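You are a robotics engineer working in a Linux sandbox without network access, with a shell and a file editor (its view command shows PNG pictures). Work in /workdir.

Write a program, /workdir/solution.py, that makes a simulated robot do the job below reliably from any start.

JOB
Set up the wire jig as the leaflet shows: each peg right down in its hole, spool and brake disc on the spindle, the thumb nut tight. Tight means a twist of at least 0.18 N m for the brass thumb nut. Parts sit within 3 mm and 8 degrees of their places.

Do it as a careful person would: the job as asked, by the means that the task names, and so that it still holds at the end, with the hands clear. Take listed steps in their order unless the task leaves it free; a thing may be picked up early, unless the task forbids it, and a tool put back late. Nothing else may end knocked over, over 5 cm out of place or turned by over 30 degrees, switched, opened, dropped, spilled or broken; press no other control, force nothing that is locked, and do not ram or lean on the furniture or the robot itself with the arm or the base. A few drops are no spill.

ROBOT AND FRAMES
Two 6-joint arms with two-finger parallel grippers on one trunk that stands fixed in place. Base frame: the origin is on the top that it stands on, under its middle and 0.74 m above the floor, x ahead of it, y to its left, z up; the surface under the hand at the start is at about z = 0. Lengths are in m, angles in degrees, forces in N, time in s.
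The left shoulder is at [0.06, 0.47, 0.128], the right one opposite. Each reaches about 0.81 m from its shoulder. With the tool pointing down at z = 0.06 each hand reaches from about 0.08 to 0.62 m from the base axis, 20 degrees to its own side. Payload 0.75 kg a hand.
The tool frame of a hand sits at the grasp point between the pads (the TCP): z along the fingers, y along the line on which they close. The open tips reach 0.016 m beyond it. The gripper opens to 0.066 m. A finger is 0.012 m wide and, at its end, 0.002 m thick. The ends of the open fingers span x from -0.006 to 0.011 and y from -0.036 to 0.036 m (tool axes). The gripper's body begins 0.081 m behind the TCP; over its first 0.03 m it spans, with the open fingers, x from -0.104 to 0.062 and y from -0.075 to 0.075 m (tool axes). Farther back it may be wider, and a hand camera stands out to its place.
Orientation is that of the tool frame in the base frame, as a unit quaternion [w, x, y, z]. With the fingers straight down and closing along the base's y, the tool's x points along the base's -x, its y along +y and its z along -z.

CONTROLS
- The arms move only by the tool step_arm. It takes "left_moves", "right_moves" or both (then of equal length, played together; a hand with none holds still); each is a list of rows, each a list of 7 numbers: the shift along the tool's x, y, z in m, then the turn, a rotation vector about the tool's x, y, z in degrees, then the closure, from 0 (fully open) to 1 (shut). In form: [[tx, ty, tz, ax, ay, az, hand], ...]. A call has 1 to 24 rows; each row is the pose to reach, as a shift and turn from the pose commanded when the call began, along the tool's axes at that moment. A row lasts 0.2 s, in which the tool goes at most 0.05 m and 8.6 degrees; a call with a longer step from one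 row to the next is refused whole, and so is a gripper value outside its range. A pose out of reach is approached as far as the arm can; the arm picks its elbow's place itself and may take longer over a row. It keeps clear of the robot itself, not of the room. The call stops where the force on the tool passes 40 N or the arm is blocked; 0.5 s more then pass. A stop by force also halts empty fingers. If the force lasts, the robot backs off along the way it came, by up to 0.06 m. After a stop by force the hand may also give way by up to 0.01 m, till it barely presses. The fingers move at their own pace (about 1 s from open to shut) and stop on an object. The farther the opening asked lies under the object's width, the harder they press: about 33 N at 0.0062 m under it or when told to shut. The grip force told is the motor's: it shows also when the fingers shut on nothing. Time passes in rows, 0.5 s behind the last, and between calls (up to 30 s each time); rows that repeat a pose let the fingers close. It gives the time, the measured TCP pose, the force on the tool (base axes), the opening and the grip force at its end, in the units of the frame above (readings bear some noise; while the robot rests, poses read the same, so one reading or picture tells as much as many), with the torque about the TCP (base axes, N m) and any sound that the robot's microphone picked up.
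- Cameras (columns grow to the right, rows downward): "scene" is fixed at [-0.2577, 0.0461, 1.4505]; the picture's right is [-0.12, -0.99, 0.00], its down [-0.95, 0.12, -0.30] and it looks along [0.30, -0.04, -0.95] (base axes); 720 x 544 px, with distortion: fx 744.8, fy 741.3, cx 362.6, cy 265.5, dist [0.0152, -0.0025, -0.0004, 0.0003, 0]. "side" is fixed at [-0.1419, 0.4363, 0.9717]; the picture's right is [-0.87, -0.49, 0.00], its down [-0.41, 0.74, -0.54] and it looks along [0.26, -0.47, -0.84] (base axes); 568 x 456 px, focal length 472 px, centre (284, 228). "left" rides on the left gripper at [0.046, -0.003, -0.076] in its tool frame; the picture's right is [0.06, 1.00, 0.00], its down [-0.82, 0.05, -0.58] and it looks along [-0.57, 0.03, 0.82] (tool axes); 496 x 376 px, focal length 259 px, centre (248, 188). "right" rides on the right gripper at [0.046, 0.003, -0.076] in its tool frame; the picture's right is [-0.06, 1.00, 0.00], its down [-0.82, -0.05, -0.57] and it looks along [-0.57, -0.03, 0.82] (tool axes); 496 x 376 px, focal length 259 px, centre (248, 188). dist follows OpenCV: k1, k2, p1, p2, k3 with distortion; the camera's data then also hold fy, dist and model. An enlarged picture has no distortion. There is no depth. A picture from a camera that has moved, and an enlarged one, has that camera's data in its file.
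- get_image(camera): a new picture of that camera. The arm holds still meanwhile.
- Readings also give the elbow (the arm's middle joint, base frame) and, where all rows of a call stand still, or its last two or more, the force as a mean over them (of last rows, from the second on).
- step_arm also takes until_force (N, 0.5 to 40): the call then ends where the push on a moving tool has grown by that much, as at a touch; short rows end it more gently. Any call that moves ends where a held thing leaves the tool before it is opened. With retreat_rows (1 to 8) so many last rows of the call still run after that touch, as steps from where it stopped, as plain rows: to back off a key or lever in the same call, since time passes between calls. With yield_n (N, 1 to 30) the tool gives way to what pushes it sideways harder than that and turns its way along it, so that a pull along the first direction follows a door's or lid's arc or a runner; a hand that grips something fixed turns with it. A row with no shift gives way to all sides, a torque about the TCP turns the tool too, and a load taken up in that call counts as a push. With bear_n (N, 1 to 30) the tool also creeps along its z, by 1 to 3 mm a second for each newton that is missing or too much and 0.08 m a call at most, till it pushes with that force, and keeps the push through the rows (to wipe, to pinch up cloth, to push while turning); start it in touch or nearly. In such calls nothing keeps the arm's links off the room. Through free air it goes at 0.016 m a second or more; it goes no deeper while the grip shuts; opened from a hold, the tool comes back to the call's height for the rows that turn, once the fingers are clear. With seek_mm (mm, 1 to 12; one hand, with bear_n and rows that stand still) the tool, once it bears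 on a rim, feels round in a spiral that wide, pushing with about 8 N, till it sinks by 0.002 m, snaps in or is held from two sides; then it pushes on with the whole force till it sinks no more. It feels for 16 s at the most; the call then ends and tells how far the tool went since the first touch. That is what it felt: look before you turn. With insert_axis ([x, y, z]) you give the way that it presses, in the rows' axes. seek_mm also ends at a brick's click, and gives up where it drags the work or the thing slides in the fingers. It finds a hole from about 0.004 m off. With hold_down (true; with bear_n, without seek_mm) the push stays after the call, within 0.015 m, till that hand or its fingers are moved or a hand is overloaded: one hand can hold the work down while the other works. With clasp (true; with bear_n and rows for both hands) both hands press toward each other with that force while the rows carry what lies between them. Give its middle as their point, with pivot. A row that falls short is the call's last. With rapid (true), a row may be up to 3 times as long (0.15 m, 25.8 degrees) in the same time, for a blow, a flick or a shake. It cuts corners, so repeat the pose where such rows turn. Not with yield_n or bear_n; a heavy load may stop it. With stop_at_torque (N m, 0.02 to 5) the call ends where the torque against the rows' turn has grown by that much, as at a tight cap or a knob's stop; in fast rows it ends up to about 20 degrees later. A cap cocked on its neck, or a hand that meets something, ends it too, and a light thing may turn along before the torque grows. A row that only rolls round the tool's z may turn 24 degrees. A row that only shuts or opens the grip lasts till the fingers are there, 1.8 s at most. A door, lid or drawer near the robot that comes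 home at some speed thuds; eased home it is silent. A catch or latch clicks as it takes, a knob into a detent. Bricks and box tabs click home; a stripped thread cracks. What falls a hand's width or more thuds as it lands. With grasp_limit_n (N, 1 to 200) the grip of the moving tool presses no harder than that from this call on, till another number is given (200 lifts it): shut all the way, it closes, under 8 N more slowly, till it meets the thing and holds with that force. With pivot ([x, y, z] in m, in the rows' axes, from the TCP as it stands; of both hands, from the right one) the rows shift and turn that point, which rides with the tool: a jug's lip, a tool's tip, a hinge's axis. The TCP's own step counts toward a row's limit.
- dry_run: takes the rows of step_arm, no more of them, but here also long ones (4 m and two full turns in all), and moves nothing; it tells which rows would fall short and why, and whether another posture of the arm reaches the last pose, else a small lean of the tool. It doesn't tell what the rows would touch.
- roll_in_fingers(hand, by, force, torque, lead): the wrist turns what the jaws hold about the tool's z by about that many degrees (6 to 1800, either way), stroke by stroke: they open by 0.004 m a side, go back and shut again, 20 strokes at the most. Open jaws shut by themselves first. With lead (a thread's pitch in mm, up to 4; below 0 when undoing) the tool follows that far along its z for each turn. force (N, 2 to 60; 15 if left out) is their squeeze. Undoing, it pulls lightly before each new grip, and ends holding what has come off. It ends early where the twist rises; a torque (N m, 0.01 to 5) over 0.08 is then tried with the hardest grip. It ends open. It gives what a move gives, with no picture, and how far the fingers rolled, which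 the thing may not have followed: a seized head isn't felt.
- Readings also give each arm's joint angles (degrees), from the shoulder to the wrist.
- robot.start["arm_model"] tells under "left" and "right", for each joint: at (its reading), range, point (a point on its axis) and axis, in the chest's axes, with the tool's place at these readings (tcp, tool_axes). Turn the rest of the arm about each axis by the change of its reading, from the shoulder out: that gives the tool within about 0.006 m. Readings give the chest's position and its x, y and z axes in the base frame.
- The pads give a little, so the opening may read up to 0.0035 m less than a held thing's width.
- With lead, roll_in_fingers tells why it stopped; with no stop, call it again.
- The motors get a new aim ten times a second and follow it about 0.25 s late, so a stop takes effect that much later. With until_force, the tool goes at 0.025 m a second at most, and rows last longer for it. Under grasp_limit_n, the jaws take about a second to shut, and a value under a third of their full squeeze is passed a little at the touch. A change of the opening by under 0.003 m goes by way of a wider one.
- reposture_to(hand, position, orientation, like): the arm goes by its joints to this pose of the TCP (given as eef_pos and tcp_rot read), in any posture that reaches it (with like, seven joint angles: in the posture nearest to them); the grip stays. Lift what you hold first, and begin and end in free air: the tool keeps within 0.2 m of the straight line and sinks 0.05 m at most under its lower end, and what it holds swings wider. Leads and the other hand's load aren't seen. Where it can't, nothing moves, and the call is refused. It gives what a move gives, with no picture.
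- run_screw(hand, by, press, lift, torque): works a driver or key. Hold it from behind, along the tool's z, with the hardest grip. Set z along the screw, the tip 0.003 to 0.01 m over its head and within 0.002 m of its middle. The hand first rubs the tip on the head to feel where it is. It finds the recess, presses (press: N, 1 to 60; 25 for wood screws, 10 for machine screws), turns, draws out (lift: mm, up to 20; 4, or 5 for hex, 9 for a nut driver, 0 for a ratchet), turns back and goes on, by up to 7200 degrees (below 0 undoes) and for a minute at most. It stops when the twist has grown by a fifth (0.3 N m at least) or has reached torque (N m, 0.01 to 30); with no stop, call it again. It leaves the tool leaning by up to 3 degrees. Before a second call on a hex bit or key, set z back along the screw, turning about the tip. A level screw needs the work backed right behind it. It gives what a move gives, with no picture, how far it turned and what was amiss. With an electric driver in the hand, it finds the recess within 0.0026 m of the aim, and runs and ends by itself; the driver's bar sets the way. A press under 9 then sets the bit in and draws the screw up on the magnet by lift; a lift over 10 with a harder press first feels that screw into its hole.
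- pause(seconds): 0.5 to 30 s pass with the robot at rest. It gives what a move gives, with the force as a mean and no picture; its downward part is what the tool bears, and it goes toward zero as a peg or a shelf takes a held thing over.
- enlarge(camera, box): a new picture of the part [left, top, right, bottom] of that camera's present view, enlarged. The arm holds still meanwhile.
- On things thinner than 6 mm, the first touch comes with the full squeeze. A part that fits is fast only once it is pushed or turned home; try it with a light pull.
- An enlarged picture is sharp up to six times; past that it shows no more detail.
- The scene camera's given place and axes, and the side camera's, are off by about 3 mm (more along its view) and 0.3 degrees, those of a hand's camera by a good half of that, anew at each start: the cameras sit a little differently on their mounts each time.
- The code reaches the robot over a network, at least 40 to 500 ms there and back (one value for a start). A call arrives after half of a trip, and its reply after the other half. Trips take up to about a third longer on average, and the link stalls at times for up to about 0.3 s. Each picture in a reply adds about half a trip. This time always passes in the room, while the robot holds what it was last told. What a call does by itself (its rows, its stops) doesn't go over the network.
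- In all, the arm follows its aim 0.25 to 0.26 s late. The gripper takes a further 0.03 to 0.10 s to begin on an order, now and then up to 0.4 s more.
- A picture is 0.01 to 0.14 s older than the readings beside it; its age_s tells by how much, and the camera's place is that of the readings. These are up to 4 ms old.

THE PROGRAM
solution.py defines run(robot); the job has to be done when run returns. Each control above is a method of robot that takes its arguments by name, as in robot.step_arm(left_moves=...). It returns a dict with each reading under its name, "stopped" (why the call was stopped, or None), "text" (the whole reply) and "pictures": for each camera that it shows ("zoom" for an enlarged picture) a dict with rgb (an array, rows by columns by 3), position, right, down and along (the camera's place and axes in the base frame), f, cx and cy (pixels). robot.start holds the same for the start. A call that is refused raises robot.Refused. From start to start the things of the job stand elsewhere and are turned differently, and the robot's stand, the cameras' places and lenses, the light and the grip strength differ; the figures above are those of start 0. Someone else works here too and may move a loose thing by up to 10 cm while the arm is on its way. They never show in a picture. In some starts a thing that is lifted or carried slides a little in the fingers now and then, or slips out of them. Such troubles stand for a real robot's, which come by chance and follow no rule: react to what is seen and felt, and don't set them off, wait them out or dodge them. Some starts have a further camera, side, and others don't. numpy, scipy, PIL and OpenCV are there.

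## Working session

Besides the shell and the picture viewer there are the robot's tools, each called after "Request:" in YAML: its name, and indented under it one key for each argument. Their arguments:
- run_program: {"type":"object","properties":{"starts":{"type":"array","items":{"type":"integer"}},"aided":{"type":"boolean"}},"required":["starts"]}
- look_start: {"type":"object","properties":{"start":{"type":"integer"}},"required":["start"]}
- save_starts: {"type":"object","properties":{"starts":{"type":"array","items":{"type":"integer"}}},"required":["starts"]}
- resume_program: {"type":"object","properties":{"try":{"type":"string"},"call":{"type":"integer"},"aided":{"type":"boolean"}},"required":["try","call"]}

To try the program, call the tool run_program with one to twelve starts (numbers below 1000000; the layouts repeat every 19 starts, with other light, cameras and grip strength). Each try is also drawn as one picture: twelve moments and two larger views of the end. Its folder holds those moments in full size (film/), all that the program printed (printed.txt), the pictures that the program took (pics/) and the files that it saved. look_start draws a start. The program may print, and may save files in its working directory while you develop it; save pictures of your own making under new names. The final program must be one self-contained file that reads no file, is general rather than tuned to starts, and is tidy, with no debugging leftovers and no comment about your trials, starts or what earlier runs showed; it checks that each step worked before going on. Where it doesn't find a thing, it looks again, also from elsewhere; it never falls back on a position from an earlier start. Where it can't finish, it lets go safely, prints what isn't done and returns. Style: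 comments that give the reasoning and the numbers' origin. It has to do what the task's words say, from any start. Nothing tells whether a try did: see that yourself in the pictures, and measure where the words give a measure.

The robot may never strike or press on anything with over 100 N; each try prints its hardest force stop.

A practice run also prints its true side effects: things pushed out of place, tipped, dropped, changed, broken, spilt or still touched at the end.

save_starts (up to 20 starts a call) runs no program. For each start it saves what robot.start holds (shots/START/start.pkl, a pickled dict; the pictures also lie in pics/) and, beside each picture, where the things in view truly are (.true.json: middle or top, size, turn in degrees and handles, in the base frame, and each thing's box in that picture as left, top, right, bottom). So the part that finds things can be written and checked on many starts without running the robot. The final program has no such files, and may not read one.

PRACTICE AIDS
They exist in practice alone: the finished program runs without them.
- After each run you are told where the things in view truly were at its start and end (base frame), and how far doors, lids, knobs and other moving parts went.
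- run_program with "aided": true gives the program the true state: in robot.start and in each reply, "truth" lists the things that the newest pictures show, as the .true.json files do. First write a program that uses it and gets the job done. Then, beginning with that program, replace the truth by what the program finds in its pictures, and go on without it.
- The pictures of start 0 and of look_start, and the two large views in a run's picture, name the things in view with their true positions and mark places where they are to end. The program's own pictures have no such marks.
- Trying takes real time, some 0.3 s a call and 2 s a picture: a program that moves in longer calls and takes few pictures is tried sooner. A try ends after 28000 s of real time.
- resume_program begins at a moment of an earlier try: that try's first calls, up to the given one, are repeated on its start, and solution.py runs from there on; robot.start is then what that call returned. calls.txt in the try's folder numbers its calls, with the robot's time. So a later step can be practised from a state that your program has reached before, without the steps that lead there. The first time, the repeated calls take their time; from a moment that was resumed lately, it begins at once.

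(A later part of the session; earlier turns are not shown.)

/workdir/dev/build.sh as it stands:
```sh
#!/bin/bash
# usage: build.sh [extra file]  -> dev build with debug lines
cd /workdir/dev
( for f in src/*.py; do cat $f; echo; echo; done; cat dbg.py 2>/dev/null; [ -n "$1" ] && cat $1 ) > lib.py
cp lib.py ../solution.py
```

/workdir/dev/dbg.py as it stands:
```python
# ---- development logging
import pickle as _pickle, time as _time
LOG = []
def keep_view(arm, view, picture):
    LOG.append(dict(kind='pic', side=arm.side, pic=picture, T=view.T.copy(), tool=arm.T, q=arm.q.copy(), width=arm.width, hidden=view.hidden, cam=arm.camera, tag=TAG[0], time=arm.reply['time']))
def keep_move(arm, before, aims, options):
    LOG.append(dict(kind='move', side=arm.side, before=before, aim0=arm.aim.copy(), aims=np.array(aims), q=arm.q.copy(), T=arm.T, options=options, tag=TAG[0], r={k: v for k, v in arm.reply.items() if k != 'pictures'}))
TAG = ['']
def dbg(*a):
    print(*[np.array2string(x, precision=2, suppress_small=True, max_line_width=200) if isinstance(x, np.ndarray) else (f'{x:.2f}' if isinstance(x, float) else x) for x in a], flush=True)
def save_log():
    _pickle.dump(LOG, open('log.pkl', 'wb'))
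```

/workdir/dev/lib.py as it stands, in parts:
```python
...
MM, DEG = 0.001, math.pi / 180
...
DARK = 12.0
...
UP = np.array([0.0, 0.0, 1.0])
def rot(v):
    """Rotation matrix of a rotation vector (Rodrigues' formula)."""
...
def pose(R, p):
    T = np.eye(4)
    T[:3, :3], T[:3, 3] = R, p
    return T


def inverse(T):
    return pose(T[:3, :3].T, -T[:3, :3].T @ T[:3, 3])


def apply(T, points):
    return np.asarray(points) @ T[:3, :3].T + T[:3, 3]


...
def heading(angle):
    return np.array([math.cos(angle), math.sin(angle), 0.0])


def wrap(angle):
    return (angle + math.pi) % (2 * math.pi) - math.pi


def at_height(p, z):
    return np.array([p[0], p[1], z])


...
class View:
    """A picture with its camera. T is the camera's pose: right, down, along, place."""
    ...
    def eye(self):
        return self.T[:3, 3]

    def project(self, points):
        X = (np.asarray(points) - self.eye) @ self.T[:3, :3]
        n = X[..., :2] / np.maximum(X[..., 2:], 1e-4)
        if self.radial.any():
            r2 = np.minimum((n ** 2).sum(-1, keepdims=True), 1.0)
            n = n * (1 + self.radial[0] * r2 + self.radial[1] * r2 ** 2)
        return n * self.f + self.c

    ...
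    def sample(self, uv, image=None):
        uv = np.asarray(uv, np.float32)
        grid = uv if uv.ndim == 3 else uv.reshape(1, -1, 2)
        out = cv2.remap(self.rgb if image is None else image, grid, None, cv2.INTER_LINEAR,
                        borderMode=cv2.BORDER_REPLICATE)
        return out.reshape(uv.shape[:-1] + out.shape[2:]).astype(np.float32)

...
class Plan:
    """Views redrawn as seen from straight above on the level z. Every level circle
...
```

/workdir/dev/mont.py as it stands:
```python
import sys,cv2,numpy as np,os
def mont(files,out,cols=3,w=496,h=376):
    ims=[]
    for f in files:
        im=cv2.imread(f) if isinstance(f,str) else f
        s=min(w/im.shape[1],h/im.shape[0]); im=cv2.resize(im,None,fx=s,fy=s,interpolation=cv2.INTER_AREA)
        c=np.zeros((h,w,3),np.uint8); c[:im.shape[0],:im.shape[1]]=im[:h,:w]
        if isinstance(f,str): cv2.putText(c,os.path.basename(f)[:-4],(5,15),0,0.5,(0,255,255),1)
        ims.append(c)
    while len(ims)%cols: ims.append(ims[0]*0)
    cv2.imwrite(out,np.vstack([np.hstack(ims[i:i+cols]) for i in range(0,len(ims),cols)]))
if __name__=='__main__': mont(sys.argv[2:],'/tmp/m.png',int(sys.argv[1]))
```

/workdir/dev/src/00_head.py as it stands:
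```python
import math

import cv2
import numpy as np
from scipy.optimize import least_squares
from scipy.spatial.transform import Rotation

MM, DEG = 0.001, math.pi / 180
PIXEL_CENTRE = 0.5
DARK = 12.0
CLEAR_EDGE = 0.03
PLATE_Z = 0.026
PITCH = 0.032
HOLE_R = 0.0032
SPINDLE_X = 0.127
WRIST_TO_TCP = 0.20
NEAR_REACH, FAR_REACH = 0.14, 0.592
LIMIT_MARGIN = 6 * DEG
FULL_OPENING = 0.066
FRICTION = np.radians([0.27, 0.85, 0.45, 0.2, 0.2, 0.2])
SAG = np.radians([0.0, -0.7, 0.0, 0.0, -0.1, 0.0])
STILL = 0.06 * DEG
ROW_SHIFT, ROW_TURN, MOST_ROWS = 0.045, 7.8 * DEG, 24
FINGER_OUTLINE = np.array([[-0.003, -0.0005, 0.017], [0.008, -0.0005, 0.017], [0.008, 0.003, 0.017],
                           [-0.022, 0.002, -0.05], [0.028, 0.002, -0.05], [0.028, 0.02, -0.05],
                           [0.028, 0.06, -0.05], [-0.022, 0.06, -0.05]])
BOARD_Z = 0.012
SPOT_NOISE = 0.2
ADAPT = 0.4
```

View /tmp/m.png

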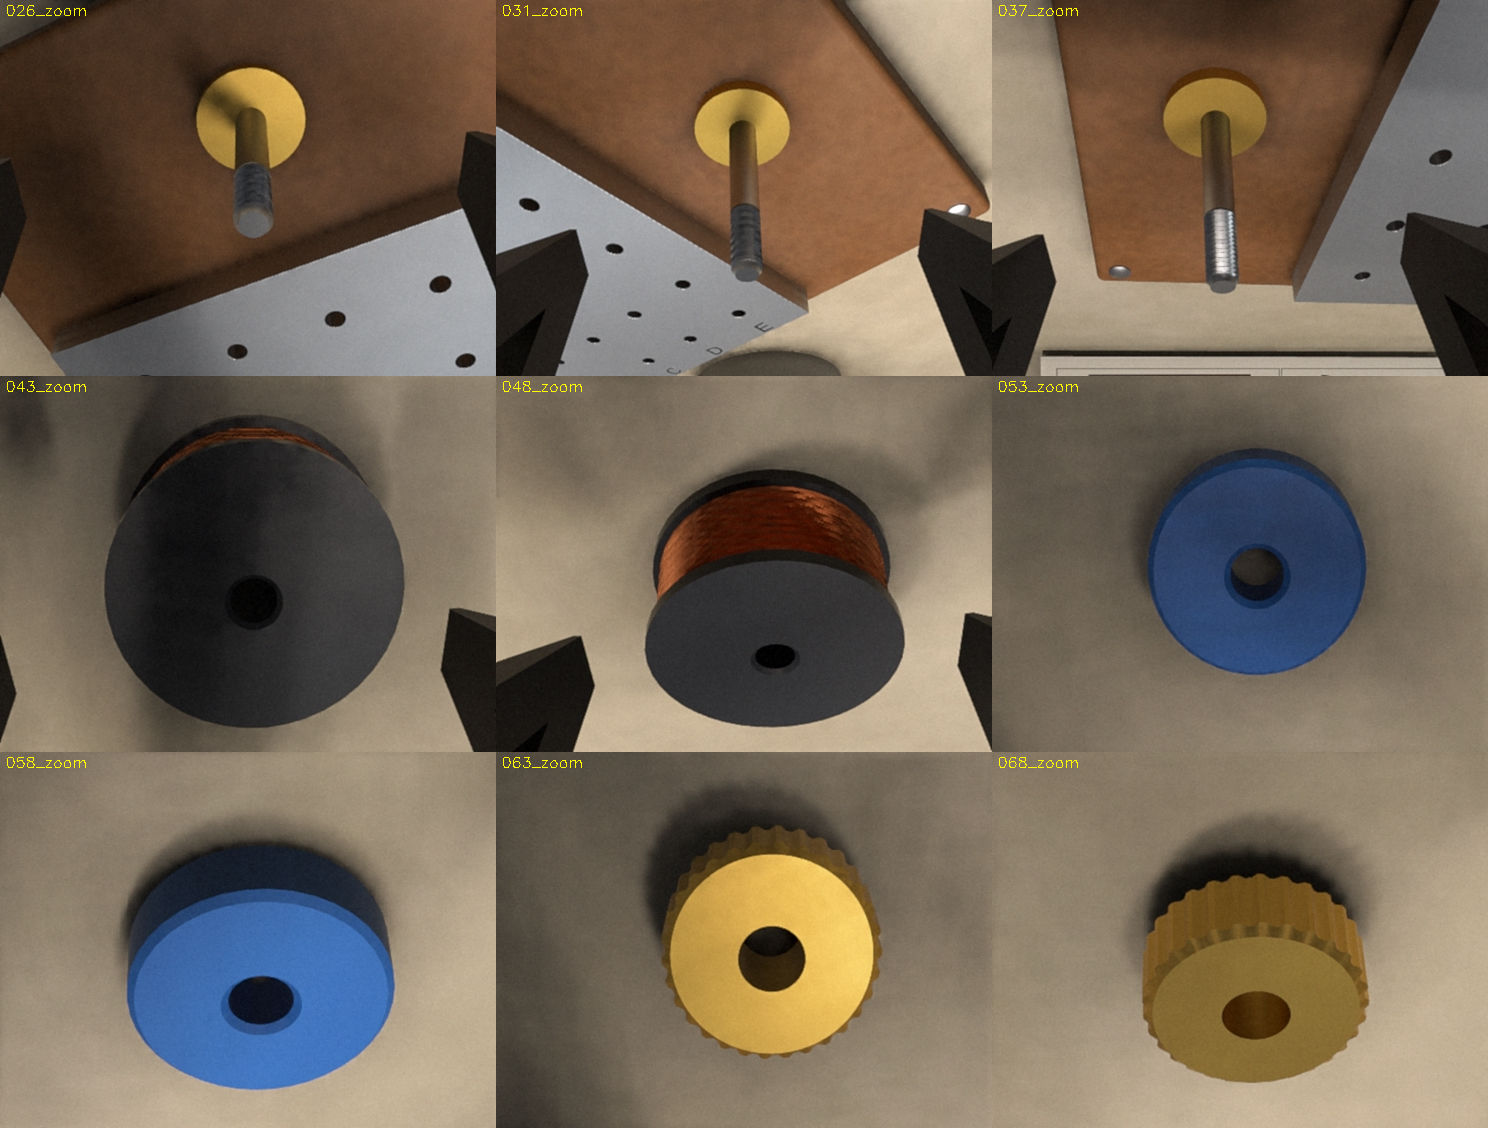

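```bash
cd /workdir && cat > dev/src/22_solid.py <<'E'
class Solid:
    """A turned part. Its profile, as (radius, height) in mm, runs from the middle of the top
    face down the outside; height 0 is the face that it rests on. `bore` is the radius of the
    hole's mouth in the top face."""

    def __init__(self, name, profile, bore=0.0):
        self.name, self.profile, self.bore = name, np.array(profile) * MM, bore * MM
        self.radius, self.height = self.profile.max(0)
        self.tip = np.array([0, 0, self.profile[-1, 1]])
        self.top = np.array([0, 0, self.height])

    def corners(self, T, margin):
        r = self.radius + margin
        return apply(T, [[x, y, z] for x in (-r, r) for y in (-r, r)
                         for z in (self.tip[2] - margin, self.height + margin)])

    def outline(self, eye):
        """Points on the edges that show from `eye`, and the edges' directions (own frame)."""
        steps = np.diff(self.profile, axis=0)
        normals = np.c_[-steps[:, 1], steps[:, 0]]
        points, tangents = [], []
        rims = [(*self.profile[k], normals[k - 1:k + 1]) for k in range(1, len(steps))]
        for r, z, faces in rims + [(self.bore, self.height, normals[:1])] * (self.bore > 0):
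            a = np.linspace(0, 2 * math.pi, int(12 + r / (0.5 * MM)), endpoint=False)
            out = np.c_[np.cos(a), np.sin(a), 0 * a]
            facing = faces[:, :1] * (out @ eye - r) + faces[:, 1:] * (eye[2] - z) > 0
            points += list((r * out + z * UP)[facing.any(0)])
            tangents += list(np.cross(UP, out)[facing.any(0)])
        level = math.hypot(*eye[:2])
        for (r, z), (dr, dz) in zip(self.profile, steps):
            if dr == 0 and dz < -4 * MM and level > r:      # a long side: its two flanks show
                for sign in (1, -1):
                    out = heading(math.atan2(eye[1], eye[0]) + sign * math.acos(r / level))
                    heights = np.arange(z - MM, z + dz, -2 * MM)
                    points += [r * out + h * UP for h in heights]
                    tangents += [UP] * len(heights)
        points, clear = np.array(points), np.ones(len(points), bool)
        for r, z in self.profile:       # a wider part may stand between a point and the eye
            t = (z - points[:, 2]) / (eye[2] - points[:, 2])
            crossing = points + t[:, None] * (eye - points)
            clear &= (t < 1e-3) | (t > 1) | (np.hypot(*crossing[:, :2].T) > r - 0.1 * MM)
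        return points[clear], np.array(tangents)[clear]


class Edges:
    """For each pixel of a view and each of 12 directions, how far the next edge of that
    direction is (directional chamfer matching)."""

    def __init__(self, view, blur=1.2):
        self.view = view
        soft = np.log(cv2.GaussianBlur(view.rgb.astype(np.float32), (0, 0), blur) + DARK)
        gx, gy = (cv2.Sobel(soft, cv2.CV_32F, *d, scale=0.125) for d in ((1, 0), (0, 1)))
        xx, yy, xy = (gx * gx).mean(2), (gy * gy).mean(2), (gx * gy).mean(2)
        angle = 0.5 * np.arctan2(2 * xy, xx - yy)
        strength = np.sqrt(0.5 * (xx + yy + np.hypot(xx - yy, 2 * xy)))
        # An edge is a ridge of the gradient that stands out from the grain round it.
        grain = cv2.resize(cv2.medianBlur(np.clip(strength[::3, ::3] * 5000, 0, 255).astype(np.uint8), 15),
                           tuple(view.size)) / 5000
        edge = strength > np.maximum(OVER_GRAIN * grain, FAINTEST_EDGE / blur)
        grid = np.stack(np.meshgrid(*map(np.arange, view.size)), -1)
        for sign in (1, -1):
            edge &= strength >= view.sample(grid + sign * np.stack([np.cos(angle), np.sin(angle)], -1), strength)
        self.far = np.array([
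            cv2.distanceTransform((~edge | (np.abs(wrap(2 * angle - k * math.pi / 6)) > 40 * DEG)).astype(np.uint8),
                                  cv2.DIST_L2, 3) for k in range(12)])

    def fit(self, solid, T, reach, axes=np.eye(3)):
        """(score from 0 to 1, pose) of the solid's best pose near T. `reach` gives how far it
        may be shifted along, and turned about, the columns of `axes`. A random search that
        narrows round its best finds."""
        view, dice = self.view, np.random.default_rng(0)
        reach, middle = np.asarray(reach, float), apply(T, solid.top / 2)
        per_metre = view.f[0] / np.linalg.norm(middle - view.eye)
        stray = (reach[:3].max() + reach[3:].max() * solid.height / 2) * per_metre
        best, found = np.zeros((1, 6)), T
        for level in range(7):
            points, tangents = solid.outline(apply(inverse(found), view.eye))
            uv = view.project(apply(found, points))
            du, dv = (view.project(apply(found, points + 0.1 * MM * tangents)) - uv).T
            bins = np.round(np.arctan2(du, -dv) / math.pi * 12).astype(int) % 12
            width = 1 if level == 0 else 0.4 * 0.5 ** level
            tries = best[:, None] + width * dice.uniform(-1, 1, (len(best), 3000 if level == 0 else 40, 6))
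            tries = np.vstack([best, tries.reshape(-1, 6)]).clip(-1, 1)
            R = Rotation.from_rotvec((tries[:, 3:] * reach[3:]) @ axes.T).as_matrix()
            shift = middle + (tries[:, :3] * reach[:3]) @ axes.T
            uv = view.project((apply(T, points) - middle) @ R.transpose(0, 2, 1) + shift[:, None])
            j, i = np.moveaxis(np.clip(uv, 0, view.size - 1).round().astype(int), -1, 0)
            shows = view.shows(uv)
            near = np.clip(1 - self.far[bins, i, j] / max(EDGE_SLACK, 0.15 * width * stray), 0, 1)
            score = (near * shows).sum(1) / np.maximum(shows.sum(1), 0.7 * len(points))
            order = np.argsort(0.01 * (tries ** 2 * (reach > 0)).sum(1) - score)[:20]
            best, k = tries[order], order[0]
            found = pose(R[k] @ T[:3, :3], R[k] @ (T[:3, 3] - middle) + shift[k])
        return score[k], found


def peg(name, radius):
    return Solid(name, [(0, 18), (radius - 1, 18), (radius, 17), (radius, 0), (2.8, 0), (2.8, -10), (2, -11), (0, -11)])


BLACK, RED, WHITE = peg("black peg", 12), peg("red peg", 9), peg("white peg", 6)
SPOOL = Solid("spool", [(0, 26), (28, 26), (28, 23), (26, 23), (26, 3), (28, 3), (28, 0), (0, 0)], bore=5.2)
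DISC = Solid("brake disc", [(0, 10), (17, 10), (18, 9), (18, 0), (0, 0)], bore=5.2)
NUT = Solid("thumb nut", [(0, 14), (12.8, 14), (13.7, 13), (13.7, 0), (0, 0)], bore=4.2)
SPINDLE = Solid("spindle", [(0, 56), (3, 56), (4, 55), (4, 0), (15, 0), (15, -3), (0, -3)])
E
cat >> dev/src/00_head.py <<'E'
OVER_GRAIN, FAINTEST_EDGE, EDGE_SLACK = 2.5, 0.006, 2.5
E
cat > dev/dv.py <<'E'
import sys,pickle; sys.path.insert(0,'/workdir/dev')
from lib import *
from mont import mont
np.set_printoptions(precision=2,suppress=True,linewidth=200)
def load(run): return pickle.load(open(f'/workdir/runs/{run}/log.pkl','rb'))
def view_of(e,mask=True):
    v=View(e['pic']); v.T=e['T']
    if mask and 'hidden' in e: v.hidden=e['hidden']
    return v
def draw(v,items,edges=None,text='',gain=None):
    im=v.rgb[...,::-1].astype(np.float32); im=(255*(im/255)**0.7).astype(np.uint8).copy()
    if edges is not None: im[edges.far.min(0)==0]=(255,128,0)
    for s,T in items:
        p,t=s.outline(apply(inverse(T),v.eye))
        for u in v.project(apply(T,p)): cv2.circle(im,(int(round(u[0])),int(round(u[1]))),1,(0,255,0),-1)
    cv2.putText(im,text,(4,16),0,.5,(0,255,255),1)
    return im
E
dev/build.sh; cat > dev/a10.py <<'E'
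from dv import *
L=load('009_start0'); jig=[e for e in L if e['kind']=='jig'][0]['jig']
Z=[e for e in L if e['kind']=='pic' and e['pic']['f']>270]
def tri(vs,uvs):
    f=least_squares(lambda x:np.concatenate([v.project(x)-u for v,u in zip(vs,uvs)]),jig[:3,3]); return f.x,f.fun
vs=[view_of(e) for e in Z[:3]]
for n,uv in [('collar',[(251,119),(246,128),(223,118)]),('top',[(254,222),(251,272),(230,287)]),('thread',[(252,178),(250,211),(228,214)])]:
    x,r=tri(vs,np.array(uv,float)); print(n,apply(inverse(jig),x)*1e3,x[2]*1e3,r)
ims=[]
import time
for e,s,p in zip(Z,[SPINDLE]*3+[SPOOL]*2+[DISC]*2+[NUT]*2,[at_height(apply(jig,[.127,0,0]),.016)]*3+[[.025,-.222,0]]*2+[[.203,-.267,0]]*2+[[.13,-.255,0]]*2):
    v=view_of(e); t=time.time(); E=Edges(v); t1=time.time(); sc,T=E.fit(s,pose(np.eye(3),p),[.008,.008,.004,0,0,0]); print(s.name,'%.2f'%sc,T[:3,3]*1e3,'%.2f %.2f'%(t1-t,time.time()-t1))
    ims.append(draw(v,[(s,T)],E))
mont(ims,'/tmp/m.png',3)
E
cd dev && python3 a10.py
```

```text
collar [128.08  -0.09  -8.96] 17.035952678981513 [-0.27  0.45  0.34  0.04 -0.08 -0.28]
top [128.14  -0.12  44.18] 70.17662227165489 [-1.04  0.22  0.72  0.73  0.51 -0.82]
thread [127.88  -0.15  23.76] 49.75796154708909 [ 0.54 -1.41 -1.11  0.1   0.25  0.8 ]
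spindle 0.49 [ 181.09 -146.     12.12] 0.12 0.19
spindle 0.64 [ 176.78 -144.1    12.  ] 0.08 0.16
spindle 0.56 [ 186.36 -146.89   12.09] 0.08 0.17
spool 0.71 [  21.55 -222.13   -0.57] 0.08 0.16
spool 0.63 [  21.27 -222.05   -0.86] 0.07 0.23
brake disc 0.74 [ 199.51 -268.02    0.24] 0.07 0.13
brake disc 0.77 [ 199.32 -267.81    0.62] 0.07 0.12
thumb nut 0.54 [ 126.97 -256.54    3.07] 0.07 0.11
thumb nut 0.55 [ 128.57 -256.57    1.71] 0.07 0.11
```

View /tmp/m.png

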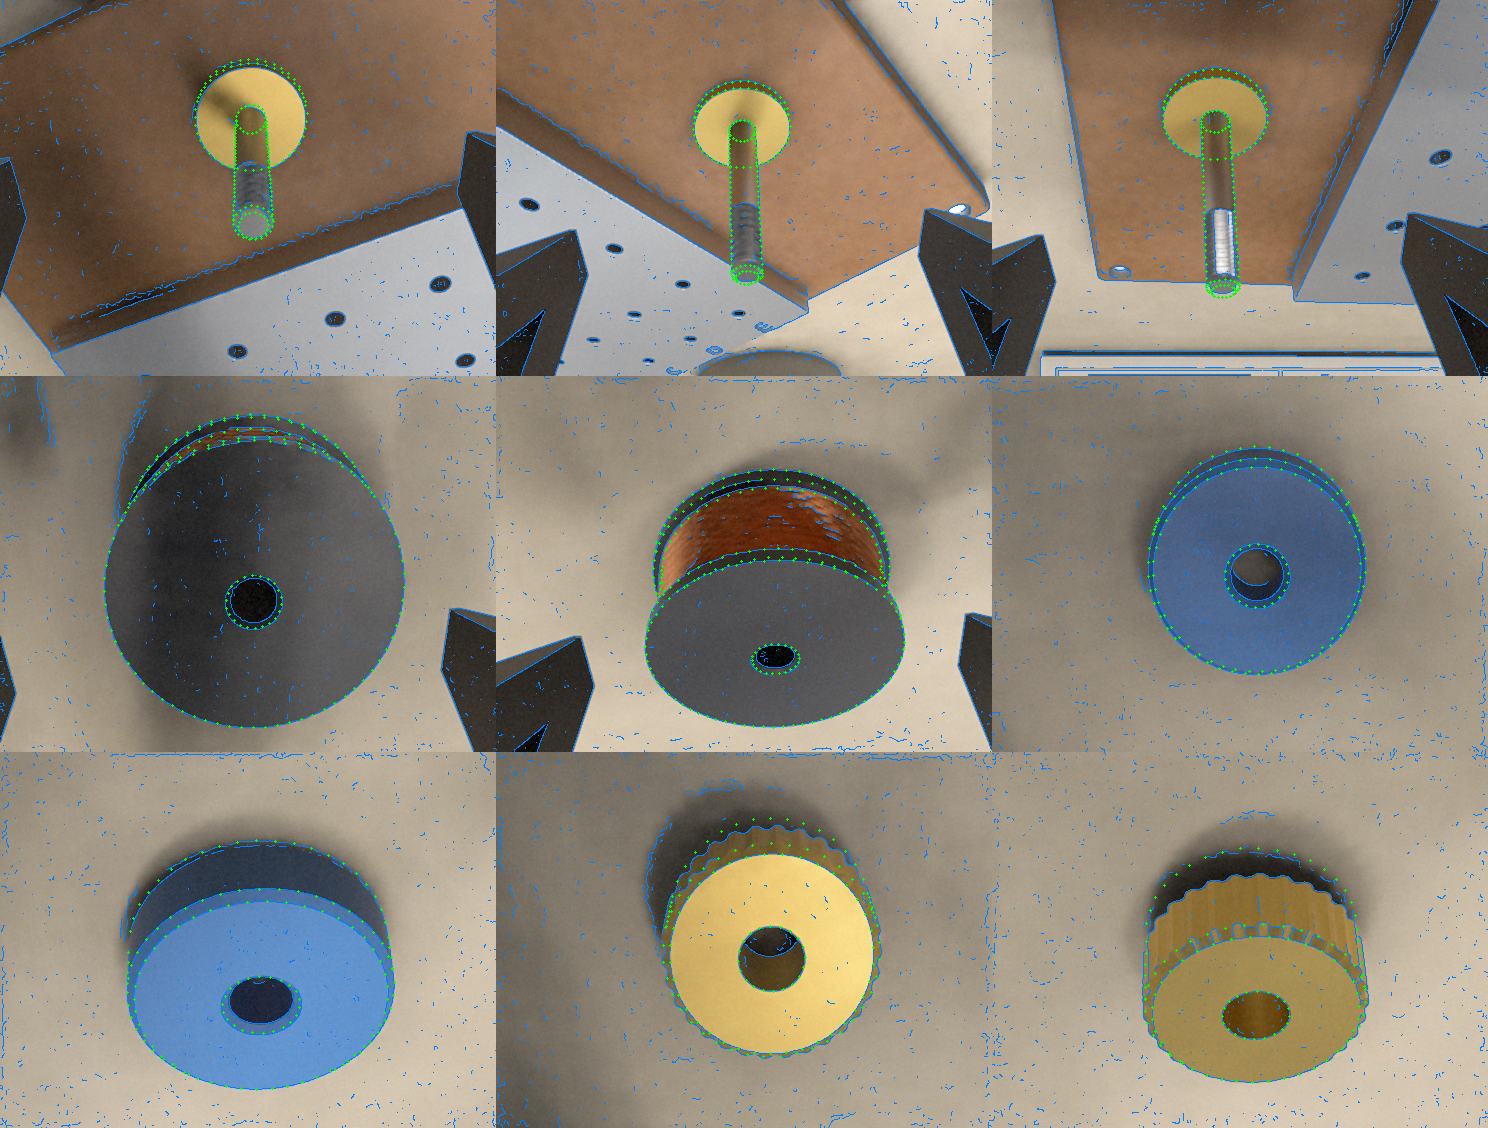

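```bash
cd /workdir && python3 - <<'E'
s=open('/workdir/dev/src/22_solid.py').read()
s=s.replace("""        for r, z in self.profile:       # a wider part may stand between a point and the eye
""","""        slices = np.vstack([self.profile[:-1] + steps * k / 8 for k in range(8)])
        for r, z in slices:     # another slice of the part may lie between a point and the eye
""")
open('/workdir/dev/src/22_solid.py','w').write(s)
E
sed -i 's/^SPINDLE_X = .*/SPINDLE_X = 0.128/' dev/src/00_head.py; dev/build.sh; cat > dev/a11.py <<'E'
from dv import *
L=load('009_start0'); jig=[e for e in L if e['kind']=='jig'][0]['jig']
Z=[e for e in L if e['kind']=='pic' and e['pic']['f']>270]
def tune(mk,x,Es,T,reach,axes=np.eye(3)):
    x=np.array(x,float); Ts=[E.fit(mk(x),t,np.array(reach)*8,axes)[1] for E,t in zip(Es,T)]
    def sc(x): return np.mean([E.fit(mk(x),t,reach,axes)[0] for E,t in zip(Es,Ts)])
    b=sc(x)
    for st in (.5,.25,.12):
        for k in range(len(x)):
            for sg in (1,-1):
                while True:
                    y=x.copy(); y[k]+=sg*st; s=sc(y)
                    if s>b+.002: x,b=y,s
                    else: break
        Ts=[E.fit(mk(x),t,reach,axes)[1] for E,t in zip(Es,Ts)]
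    print(x,b,[t[:3,3]*1e3 for t in Ts],flush=True)
I=np.eye(3); R=[.001,.001,0.0005,0,0,0]
tune(lambda x:Solid('',[(0,14),(x[0],14),(x[1],x[2]),(x[1],x[3]),(7,x[3]),(7,0),(0,0)],x[4]),[13,13.9,13,4,4.2],[Edges(view_of(e)) for e in Z[7:9]],[pose(I,[.128,-.256,0])]*2,[.001,.001,0.0001,0,0,0])
tune(lambda x:Solid('',[(0,10),(x[0],10),(x[1],x[2]),(x[1],x[3]),(0,x[3])],x[4]),[17,18,9,0,5.2],[Edges(view_of(e)) for e in Z[5:7]],[pose(I,[.1995,-.268,0])]*2,[.001,.001,0.0001,0,0,0])
tune(lambda x:Solid('',[(0,26),(x[0],26),(x[0],x[1]),(x[2],x[1]),(x[2],x[3]),(x[0],x[3]),(x[0],0),(0,0)],x[4]),[28,23,26,3,4.4],[Edges(view_of(e)) for e in Z[3:5]],[pose(I,[.0215,-.222,0])]*2,[.001,.001,0.0001,0,0,0])
tune(lambda x:Solid('',[(0,53),(x[0],53),(x[1],x[2]),(x[1],0),(x[3],0),(x[3],x[4]),(0,x[4])]),[3,4,52,15,-4],[Edges(view_of(e)) for e in Z[:3]],[pose(I,at_height(apply(jig,[.128,0,0]),.017))]*3,[.0005,.0005,0.0001,0,0,0])
E
cd dev && time python3 a11.py
```

```text
Traceback (most recent call last):
  File "/workdir/dev/a11.py", line 18, in <module>
    tune(lambda x:Solid('',[(0,14),(x[0],14),(x[1],x[2]),(x[1],x[3]),(7,x[3]),(7,0),(0,0)],x[4]),[13,13.9,13,4,4.2],[Edges(view_of(e)) for e in Z[7:9]],[pose(I,[.128,-.256,0])]*2,[.001,.001,0.0001,0,0,0])
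    ~~~~^^^^^^^^^^^^^^^^^^^^^^^^^^^^^^^^^^^^^^^^^^^^^^^^^^^^^^^^^^^^^^^^^^^^^^^^^^^^^^^^^^^^^^^^^^^^^^^^^^^^^^^^^^^^^^^^^^^^^^^^^^^^^^^^^^^^^^^^^^^^^^^^^^^^^^^^^^^^^^^^^^^^^^^^^^^^^^^^^^^^^^^^^^^^^^^^^^^^
  File "/workdir/dev/a11.py", line 5, in tune
    x=np.array(x,float); Ts=[E.fit(mk(x),t,np.array(reach)*8,axes)[1] for E,t in zip(Es,T)]
                             ~~~~~^^^^^^^^^^^^^^^^^^^^^^^^^^^^^^^^
  File "/workdir/dev/lib.py", line 318, in fit
    points, tangents = solid.outline(apply(inverse(found), view.eye))
                       ~~~~~~~~~~~~~^^^^^^^^^^^^^^^^^^^^^^^^^^^^^^^^^
  File "/workdir/dev/lib.py", line 263, in outline
    for r, z, faces in rims + [(self.bore, self.height, normals[:1])] * (self.bore > 0):
                              ~~~~~~~~~~~~~~~~~~~~~~~~~~~~~~~~~~~~~~~~^~~~~~~~~~~~~~~~~
TypeError: can't multiply sequence by non-int of type 'numpy.bool'

real	0m0.457s
user	0m0.533s
sys	0m0.088s
```

```bash
cd /workdir/dev && cat > a12.py <<'E'
from dv import *
ims=[]
for run in ('006_start0','008_start0'):
  for e in load(run):
    if e['kind']=='pic' and e['pic']['f']>270:
        s={'b':BLACK,'r':RED}.get(e['tag'][0],WHITE)
        v=view_of(e,False); E=Edges(v); T0=e['tool']@pose(np.diag([-1,1,-1.]),[.003,0,.017])
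        sc,T=E.fit(s,T0,[.008,.0005,.006,0,20*DEG,0],e['tool'][:3,:3]); X=inverse(e['tool'])@T
        print(e['tag'],'%.2f'%sc,'tip',apply(X,s.tip)*1e3,'pitch %.1f'%np.degrees(math.atan2(X[0,2],-X[2,2])))
        ims.append(draw(v,[(s,T)],E,e['tag']))
mont(ims[:12],'/tmp/m.png',4,400,303)
E
python3 a12.py
```

```text
black hover 0.65 tip [ 2.26  0.03 29.86] pitch -0.1
black seek 0.69 tip [ 3.07  0.07 27.9 ] pitch -2.1
red hover 0.68 tip [ 2.02  0.05 30.43] pitch -0.1
red seek 0.74 tip [ 2.38  0.06 30.35] pitch -0.9
white hover 0.73 tip [ 6.63  0.04 27.71] pitch -14.7
white seek 0.66 tip [ 7.35  0.04 27.14] pitch -16.8
white hover 0.64 tip [ 1.56  0.06 32.71] pitch -1.0
white seek 0.53 tip [ 9.16  0.03 30.1 ] pitch -20.0
hover 0.65 tip [ 4.05  0.04 27.74] pitch -0.9
poke 0.65 tip [ 4.21  0.04 27.49] pitch -1.0
poke 0.59 tip [ 4.07  0.08 27.49] pitch -0.7
poke 0.65 tip [ 3.98  0.11 27.76] pitch -0.8
poke 0.71 tip [ 4.23  0.1  28.55] pitch -1.1
```

View /tmp/m.png

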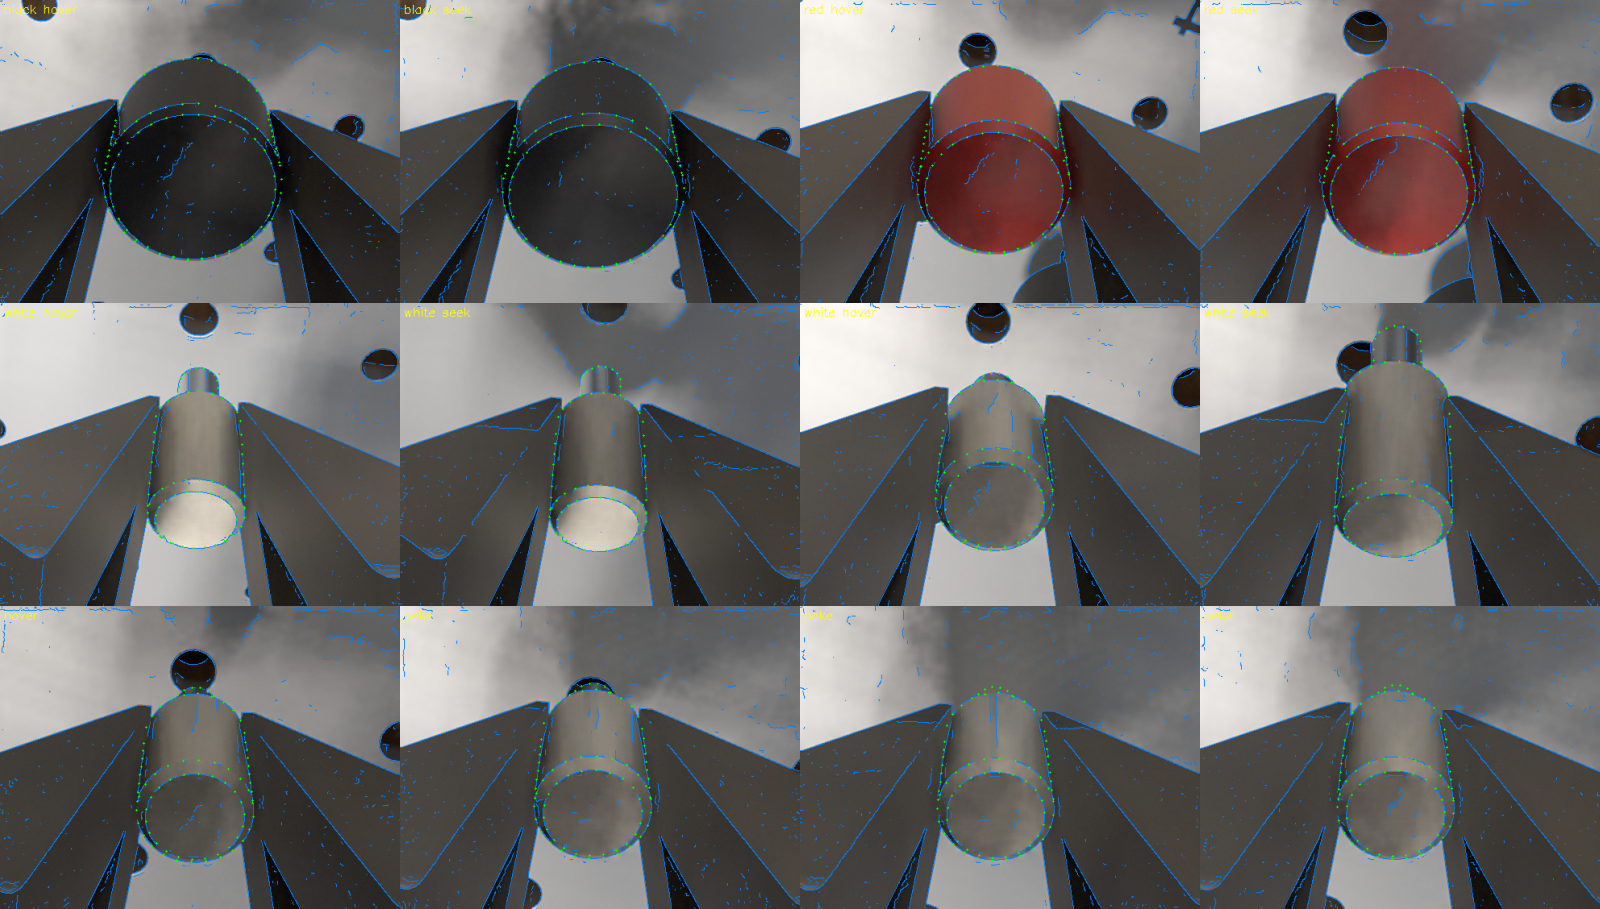

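```bash
cd /workdir && python3 - <<'E'
s=open('/workdir/dev/src/22_solid.py').read()
s=s.replace("""        for r, z, faces in rims + [(self.bore, self.height, normals[:1])] * (self.bore > 0):
""","""        if self.bore:
            rims.append((self.bore, self.height, normals[:1]))
        for r, z, faces in rims:
""")
open('/workdir/dev/src/22_solid.py','w').write(s)
s=open('/workdir/dev/a11.py').read()
s+='''
P=[e for r in ('006_start0','008_start0') for e in load(r) if e['kind']=='pic' and e['pic']['f']>270]
def inhand(e):
    v=view_of(e,False); v.T=e['cam']; return Edges(v)
for r,idx in((12,[0,1]),(9,[2,3]),(6,[4,5,6,8,9])):
    Es=[inhand(P[i]) for i in idx]; s=peg('',r); Ts=[E.fit(s,pose(np.diag([-1,1,-1.]),[.003,0,.017]),[.008,.0005,.006,0,.35,0])[1] for E in Es]
    tune(lambda x:Solid('',[(0,18),(x[0],18),(r,x[1]),(r,x[2]),(x[3],x[2]),(x[3],x[4]),(x[5],-11),(0,-11)]),[r-1,17,0,2.8,-10,2],Es,Ts,[.0005,.0001,.0005,0,1*DEG,0])
'''
open('/workdir/dev/a11.py','w').write(s)
E
dev/build.sh; cd dev; time python3 a11.py
```

```text
[13.   10.15 13.    3.5   4.2 ] 0.7767800618314196 [array([ 127.28, -255.69,    0.45]), array([ 127.8 , -255.68,    0.59])]
[17.   18.    8.88  0.    5.45] 0.8162221335940576 [array([ 199.53, -267.98,    0.29]), array([ 199.26, -267.68,    0.49])]
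[28.   22.88 26.5   2.88  4.28] 0.7524452944071836 [array([  21.56, -222.1 ,   -0.64]), array([  21.24, -222.01,   -0.96])]
[ 3.    4.   51.25 14.37 -3.51] 0.7238993984384438 [array([ 180.75, -146.85,   16.53]), array([ 179.28, -146.46,   16.31]), array([ 182.5 , -147.49,   16.04])]
[ 11.    16.75   0.75   2.8  -10.     2.  ] 0.7028680933584082 [array([ 2.65,  0.  , 18.39]), array([ 2.96,  0.01, 16.6 ])]
[  8.12  16.75   0.     2.8  -10.     2.  ] 0.7382705293852707 [array([ 1.95,  0.05, 19.63]), array([ 2.22,  0.05, 19.39])]
[  5.    17.     0.     2.8  -10.25   2.  ] 0.6770952625516096 [array([ 3.79,  0.05, 17.03]), array([ 4.16,  0.05, 16.62]), array([ 1.2 ,  0.06, 21.97]), array([ 3.76,  0.06, 16.85]), array([ 3.93,  0.03, 16.56])]
real	1m8.541s
user	1m7.042s
sys	0m1.595s
```

```bash
cd /workdir && python3 - <<'E'
s=open('/workdir/dev/src/22_solid.py').read()
i=s.index('def peg(')
s=s[:i]+'''def peg(name, radius):
    return Solid(name, [(0, 18), (radius - 1, 18), (radius, 16.9), (radius, 0), (2.8, 0), (2.8, -10), (2, -11), (0, -11)])


BLACK, RED, WHITE = peg("black peg", 12), peg("red peg", 9), peg("white peg", 6)
SPOOL = Solid("spool", [(0, 26), (28, 26), (28, 23), (26.5, 23), (26.5, 3), (28, 3), (28, 0), (0, 0)], bore=4.3)
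DISC = Solid("brake disc", [(0, 10), (17, 10), (18, 8.9), (18, 0), (0, 0)], bore=5.4)
NUT = Solid("thumb nut", [(0, 14), (13, 14), (13.8, 13), (13.8, 3.5), (7, 3.5), (7, 0), (0, 0)], bore=4.2)
SPINDLE = Solid("spindle", [(0, 53), (3, 53), (4, 51.5), (4, 0), (14.2, 0), (14.2, -4), (0, -4)])
'''
open('/workdir/dev/src/22_solid.py','w').write(s)
E
dev/build.sh; cd dev; cat > a13.py <<'E'
from dv import *
import json
ims=[]
for s in (1,2,3,12):
    L=load(f'005_start{s}')
    e=[e for e in L if isinstance(e,dict) and e.get('tag')=='scene']
    if s==1: print([ (type(x), list(x.keys()) if isinstance(x,dict) else '') for x in L[:3]])
    ims.append(np.ascontiguousarray(e[0]['pic']['rgb'][...,::-1]))
mont(ims,'/tmp/m.png',2,720,544)
for s in range(19):
    t=json.load(open(f'/workdir/shots/{s}/pics/000_scene.true.json'))
    t=t if isinstance(t,list) else t['things']
    if s==0: print([x for x in t if 'leaf' in x['name']])
    g=lambda n:[x for x in t if n in x['name']]
    print(s,*[n[:4]+' '+str([round(v*1e3) for v in g(n)[0]['centre'][:2]])+(' %d'%g(n)[0].get('yaw',g(n)[0].get('turn',0)) if n in('leaflet','block') else '') if g(n) else '-' for n in('leaflet','block','jig wire','brake','thumb')])
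E
python3 a13.py
```

```text
[(<class 'dict'>, ['kind', 'side', 'cmd', 'r']), (<class 'dict'>, ['kind', 'side', 'cmd', 'r']), (<class 'dict'>, ['kind', 'side', 'cam', 'tag', 'pic', 'cmd', 'truth', 'r'])]
[{'name': 'leaflet', 'centre': [0.463, -0.013, 0.133], 'size': [0.42, 0.193, 0.265], 'yaw': -89.0, 'tilt': 0, 'foot_top_z': [0.0, 0.265], 'box': [231, 40, 459, 197]}]
0 leaf [463, -13] -89 bloc [124, 248] -115 jig  [17, -218] brak [195, -263] thum [122, -251]
1 - bloc [152, 241] -69 jig  [61, -322] brak [253, -230] thum [326, -271]
2 leaf [550, -45] -87 bloc [240, 222] -55 jig  [138, -297] brak [311, -248] thum [294, -355]
3 leaf [543, -59] -90 bloc [339, 256] -78 jig  [198, -316] brak [368, -321] thum [208, -432]
4 leaf [534, -67] -91 bloc [178, 249] -121 jig  [254, -267] brak [373, -217] thum [451, -396]
5 leaf [564, 30] -97 bloc [240, 180] -91 jig  [134, -200] brak [319, -256] thum [468, -422]
6 leaf [506, -66] -86 bloc [311, 357] -87 jig  [172, -123] brak [323, -167] thum [215, -211]
7 - bloc [282, 252] -96 jig  [67, -308] brak [350, -297] thum [222, -239]
8 - bloc [285, 299] -118 jig  [345, -213] brak [439, -269] thum [431, -332]
9 - bloc [301, 226] -74 jig  [98, -264] brak [275, -254] thum [324, -351]
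10 - bloc [326, 267] -96 jig  [91, -240] brak [418, -274] thum [303, -366]
11 - bloc [316, 282] -104 jig  [117, -165] brak [288, -238] thum [194, -308]
12 leaf [487, -147] -84 bloc [321, 176] -96 jig  [173, -315] brak [268, -317] thum [281, -251]
13 leaf [535, 68] -77 bloc [218, 219] -88 jig  [109, -211] brak [344, -273] thum [389, -358]
14 - bloc [163, 278] -71 jig  [112, -267] brak [337, -284] thum [240, -270]
15 - bloc [419, 302] -74 jig  [274, -169] brak [449, -131] thum [474, -333]
16 leaf [388, -78] -89 bloc [110, 211] -102 jig  [113, -245] brak [344, -333] thum [42, -303]
17 leaf [567, 3] -89 bloc [253, 222] -123 jig  [180, -176] brak [370, -250] thum [469, -420]
18 leaf [562, -118] -87 bloc [270, 247] -74 jig  [238, -257] brak [319, -300] thum [401, -385]
```

View /tmp/m.png

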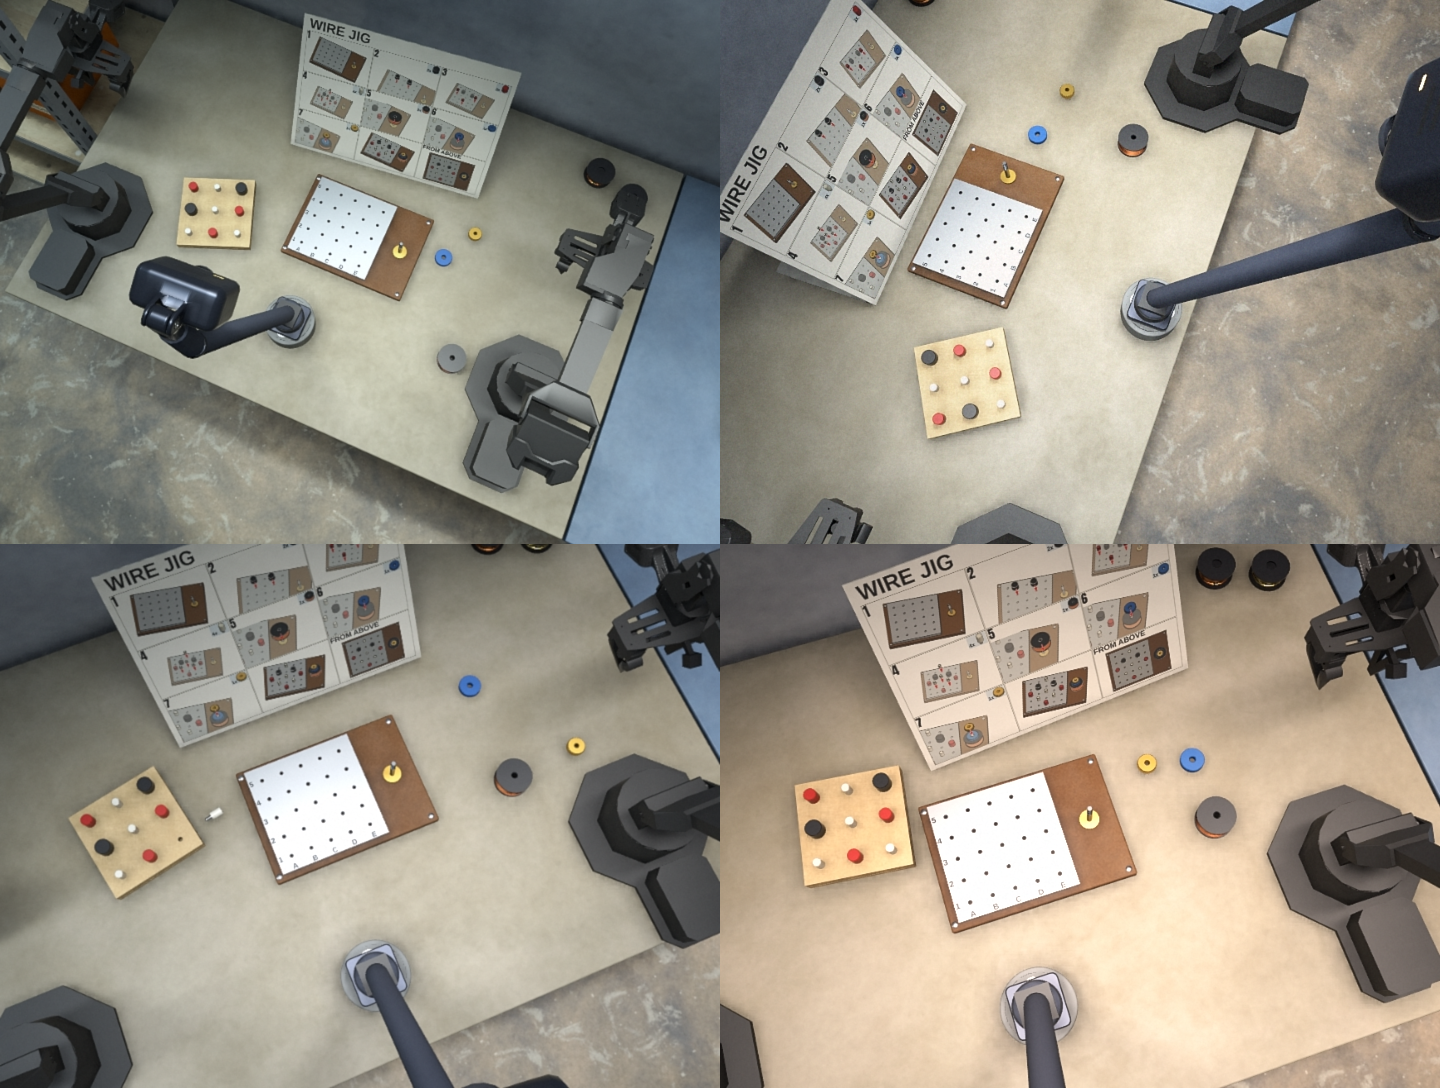

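```bash
cd /workdir/dev; cat > a14.py <<'E'
from dv import *
L=load('005_start3'); vs=[View(e['pic']) for e in L if e.get('tag')=='tile']
P=Plan(vs,(.2,-.15),(.48,.36),.02,.0005)
a=np.ascontiguousarray(P.rgb.clip(0,255).astype(np.uint8)[...,::-1].transpose(1,0,2)[::-1,::-1])
L=load('005_start12'); vs=[View(e['pic']) for e in L if e.get('tag')=='tile']
c=np.array([.487,-.147,.133]); R=rot([0,0,-84*DEG]); 
u,v=np.meshgrid(np.arange(-.23,.23,.0006),np.arange(.18,-.19,-.0006)); sl=math.atan2(.265,.193)
G=c+u[...,None]*R[:,0]+v[...,None]*(R[:,1]*math.cos(sl)+UP*math.sin(sl))
b=np.zeros(G.shape,np.uint8)
for w in vs:
    uv=w.project(G); m=w.shows(uv); b[m]=w.sample(uv)[m][:,::-1]
mont([a,b],'/tmp/m.png',2,900,620)
E
python3 a14.py; ls ../start0/pics ../runs/002_start0/pics
```

```text
../runs/002_start0/pics:
000_left.json
000_left.png
000_right.json
000_right.png
000_scene.json
000_scene.png
000_side.json
000_side.png
001_zoom.json
001_zoom.png
002_zoom.json
002_zoom.png
003_zoom.json
003_zoom.png
004_zoom.json
004_zoom.png
005_zoom.json
005_zoom.png
009_left.json
009_left.png
010_zoom.json
010_zoom.png

../start0/pics:
000_left.json
000_left.png
000_right.json
000_right.png
000_scene.json
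000_scene.png
000_side.json
000_side.png
```

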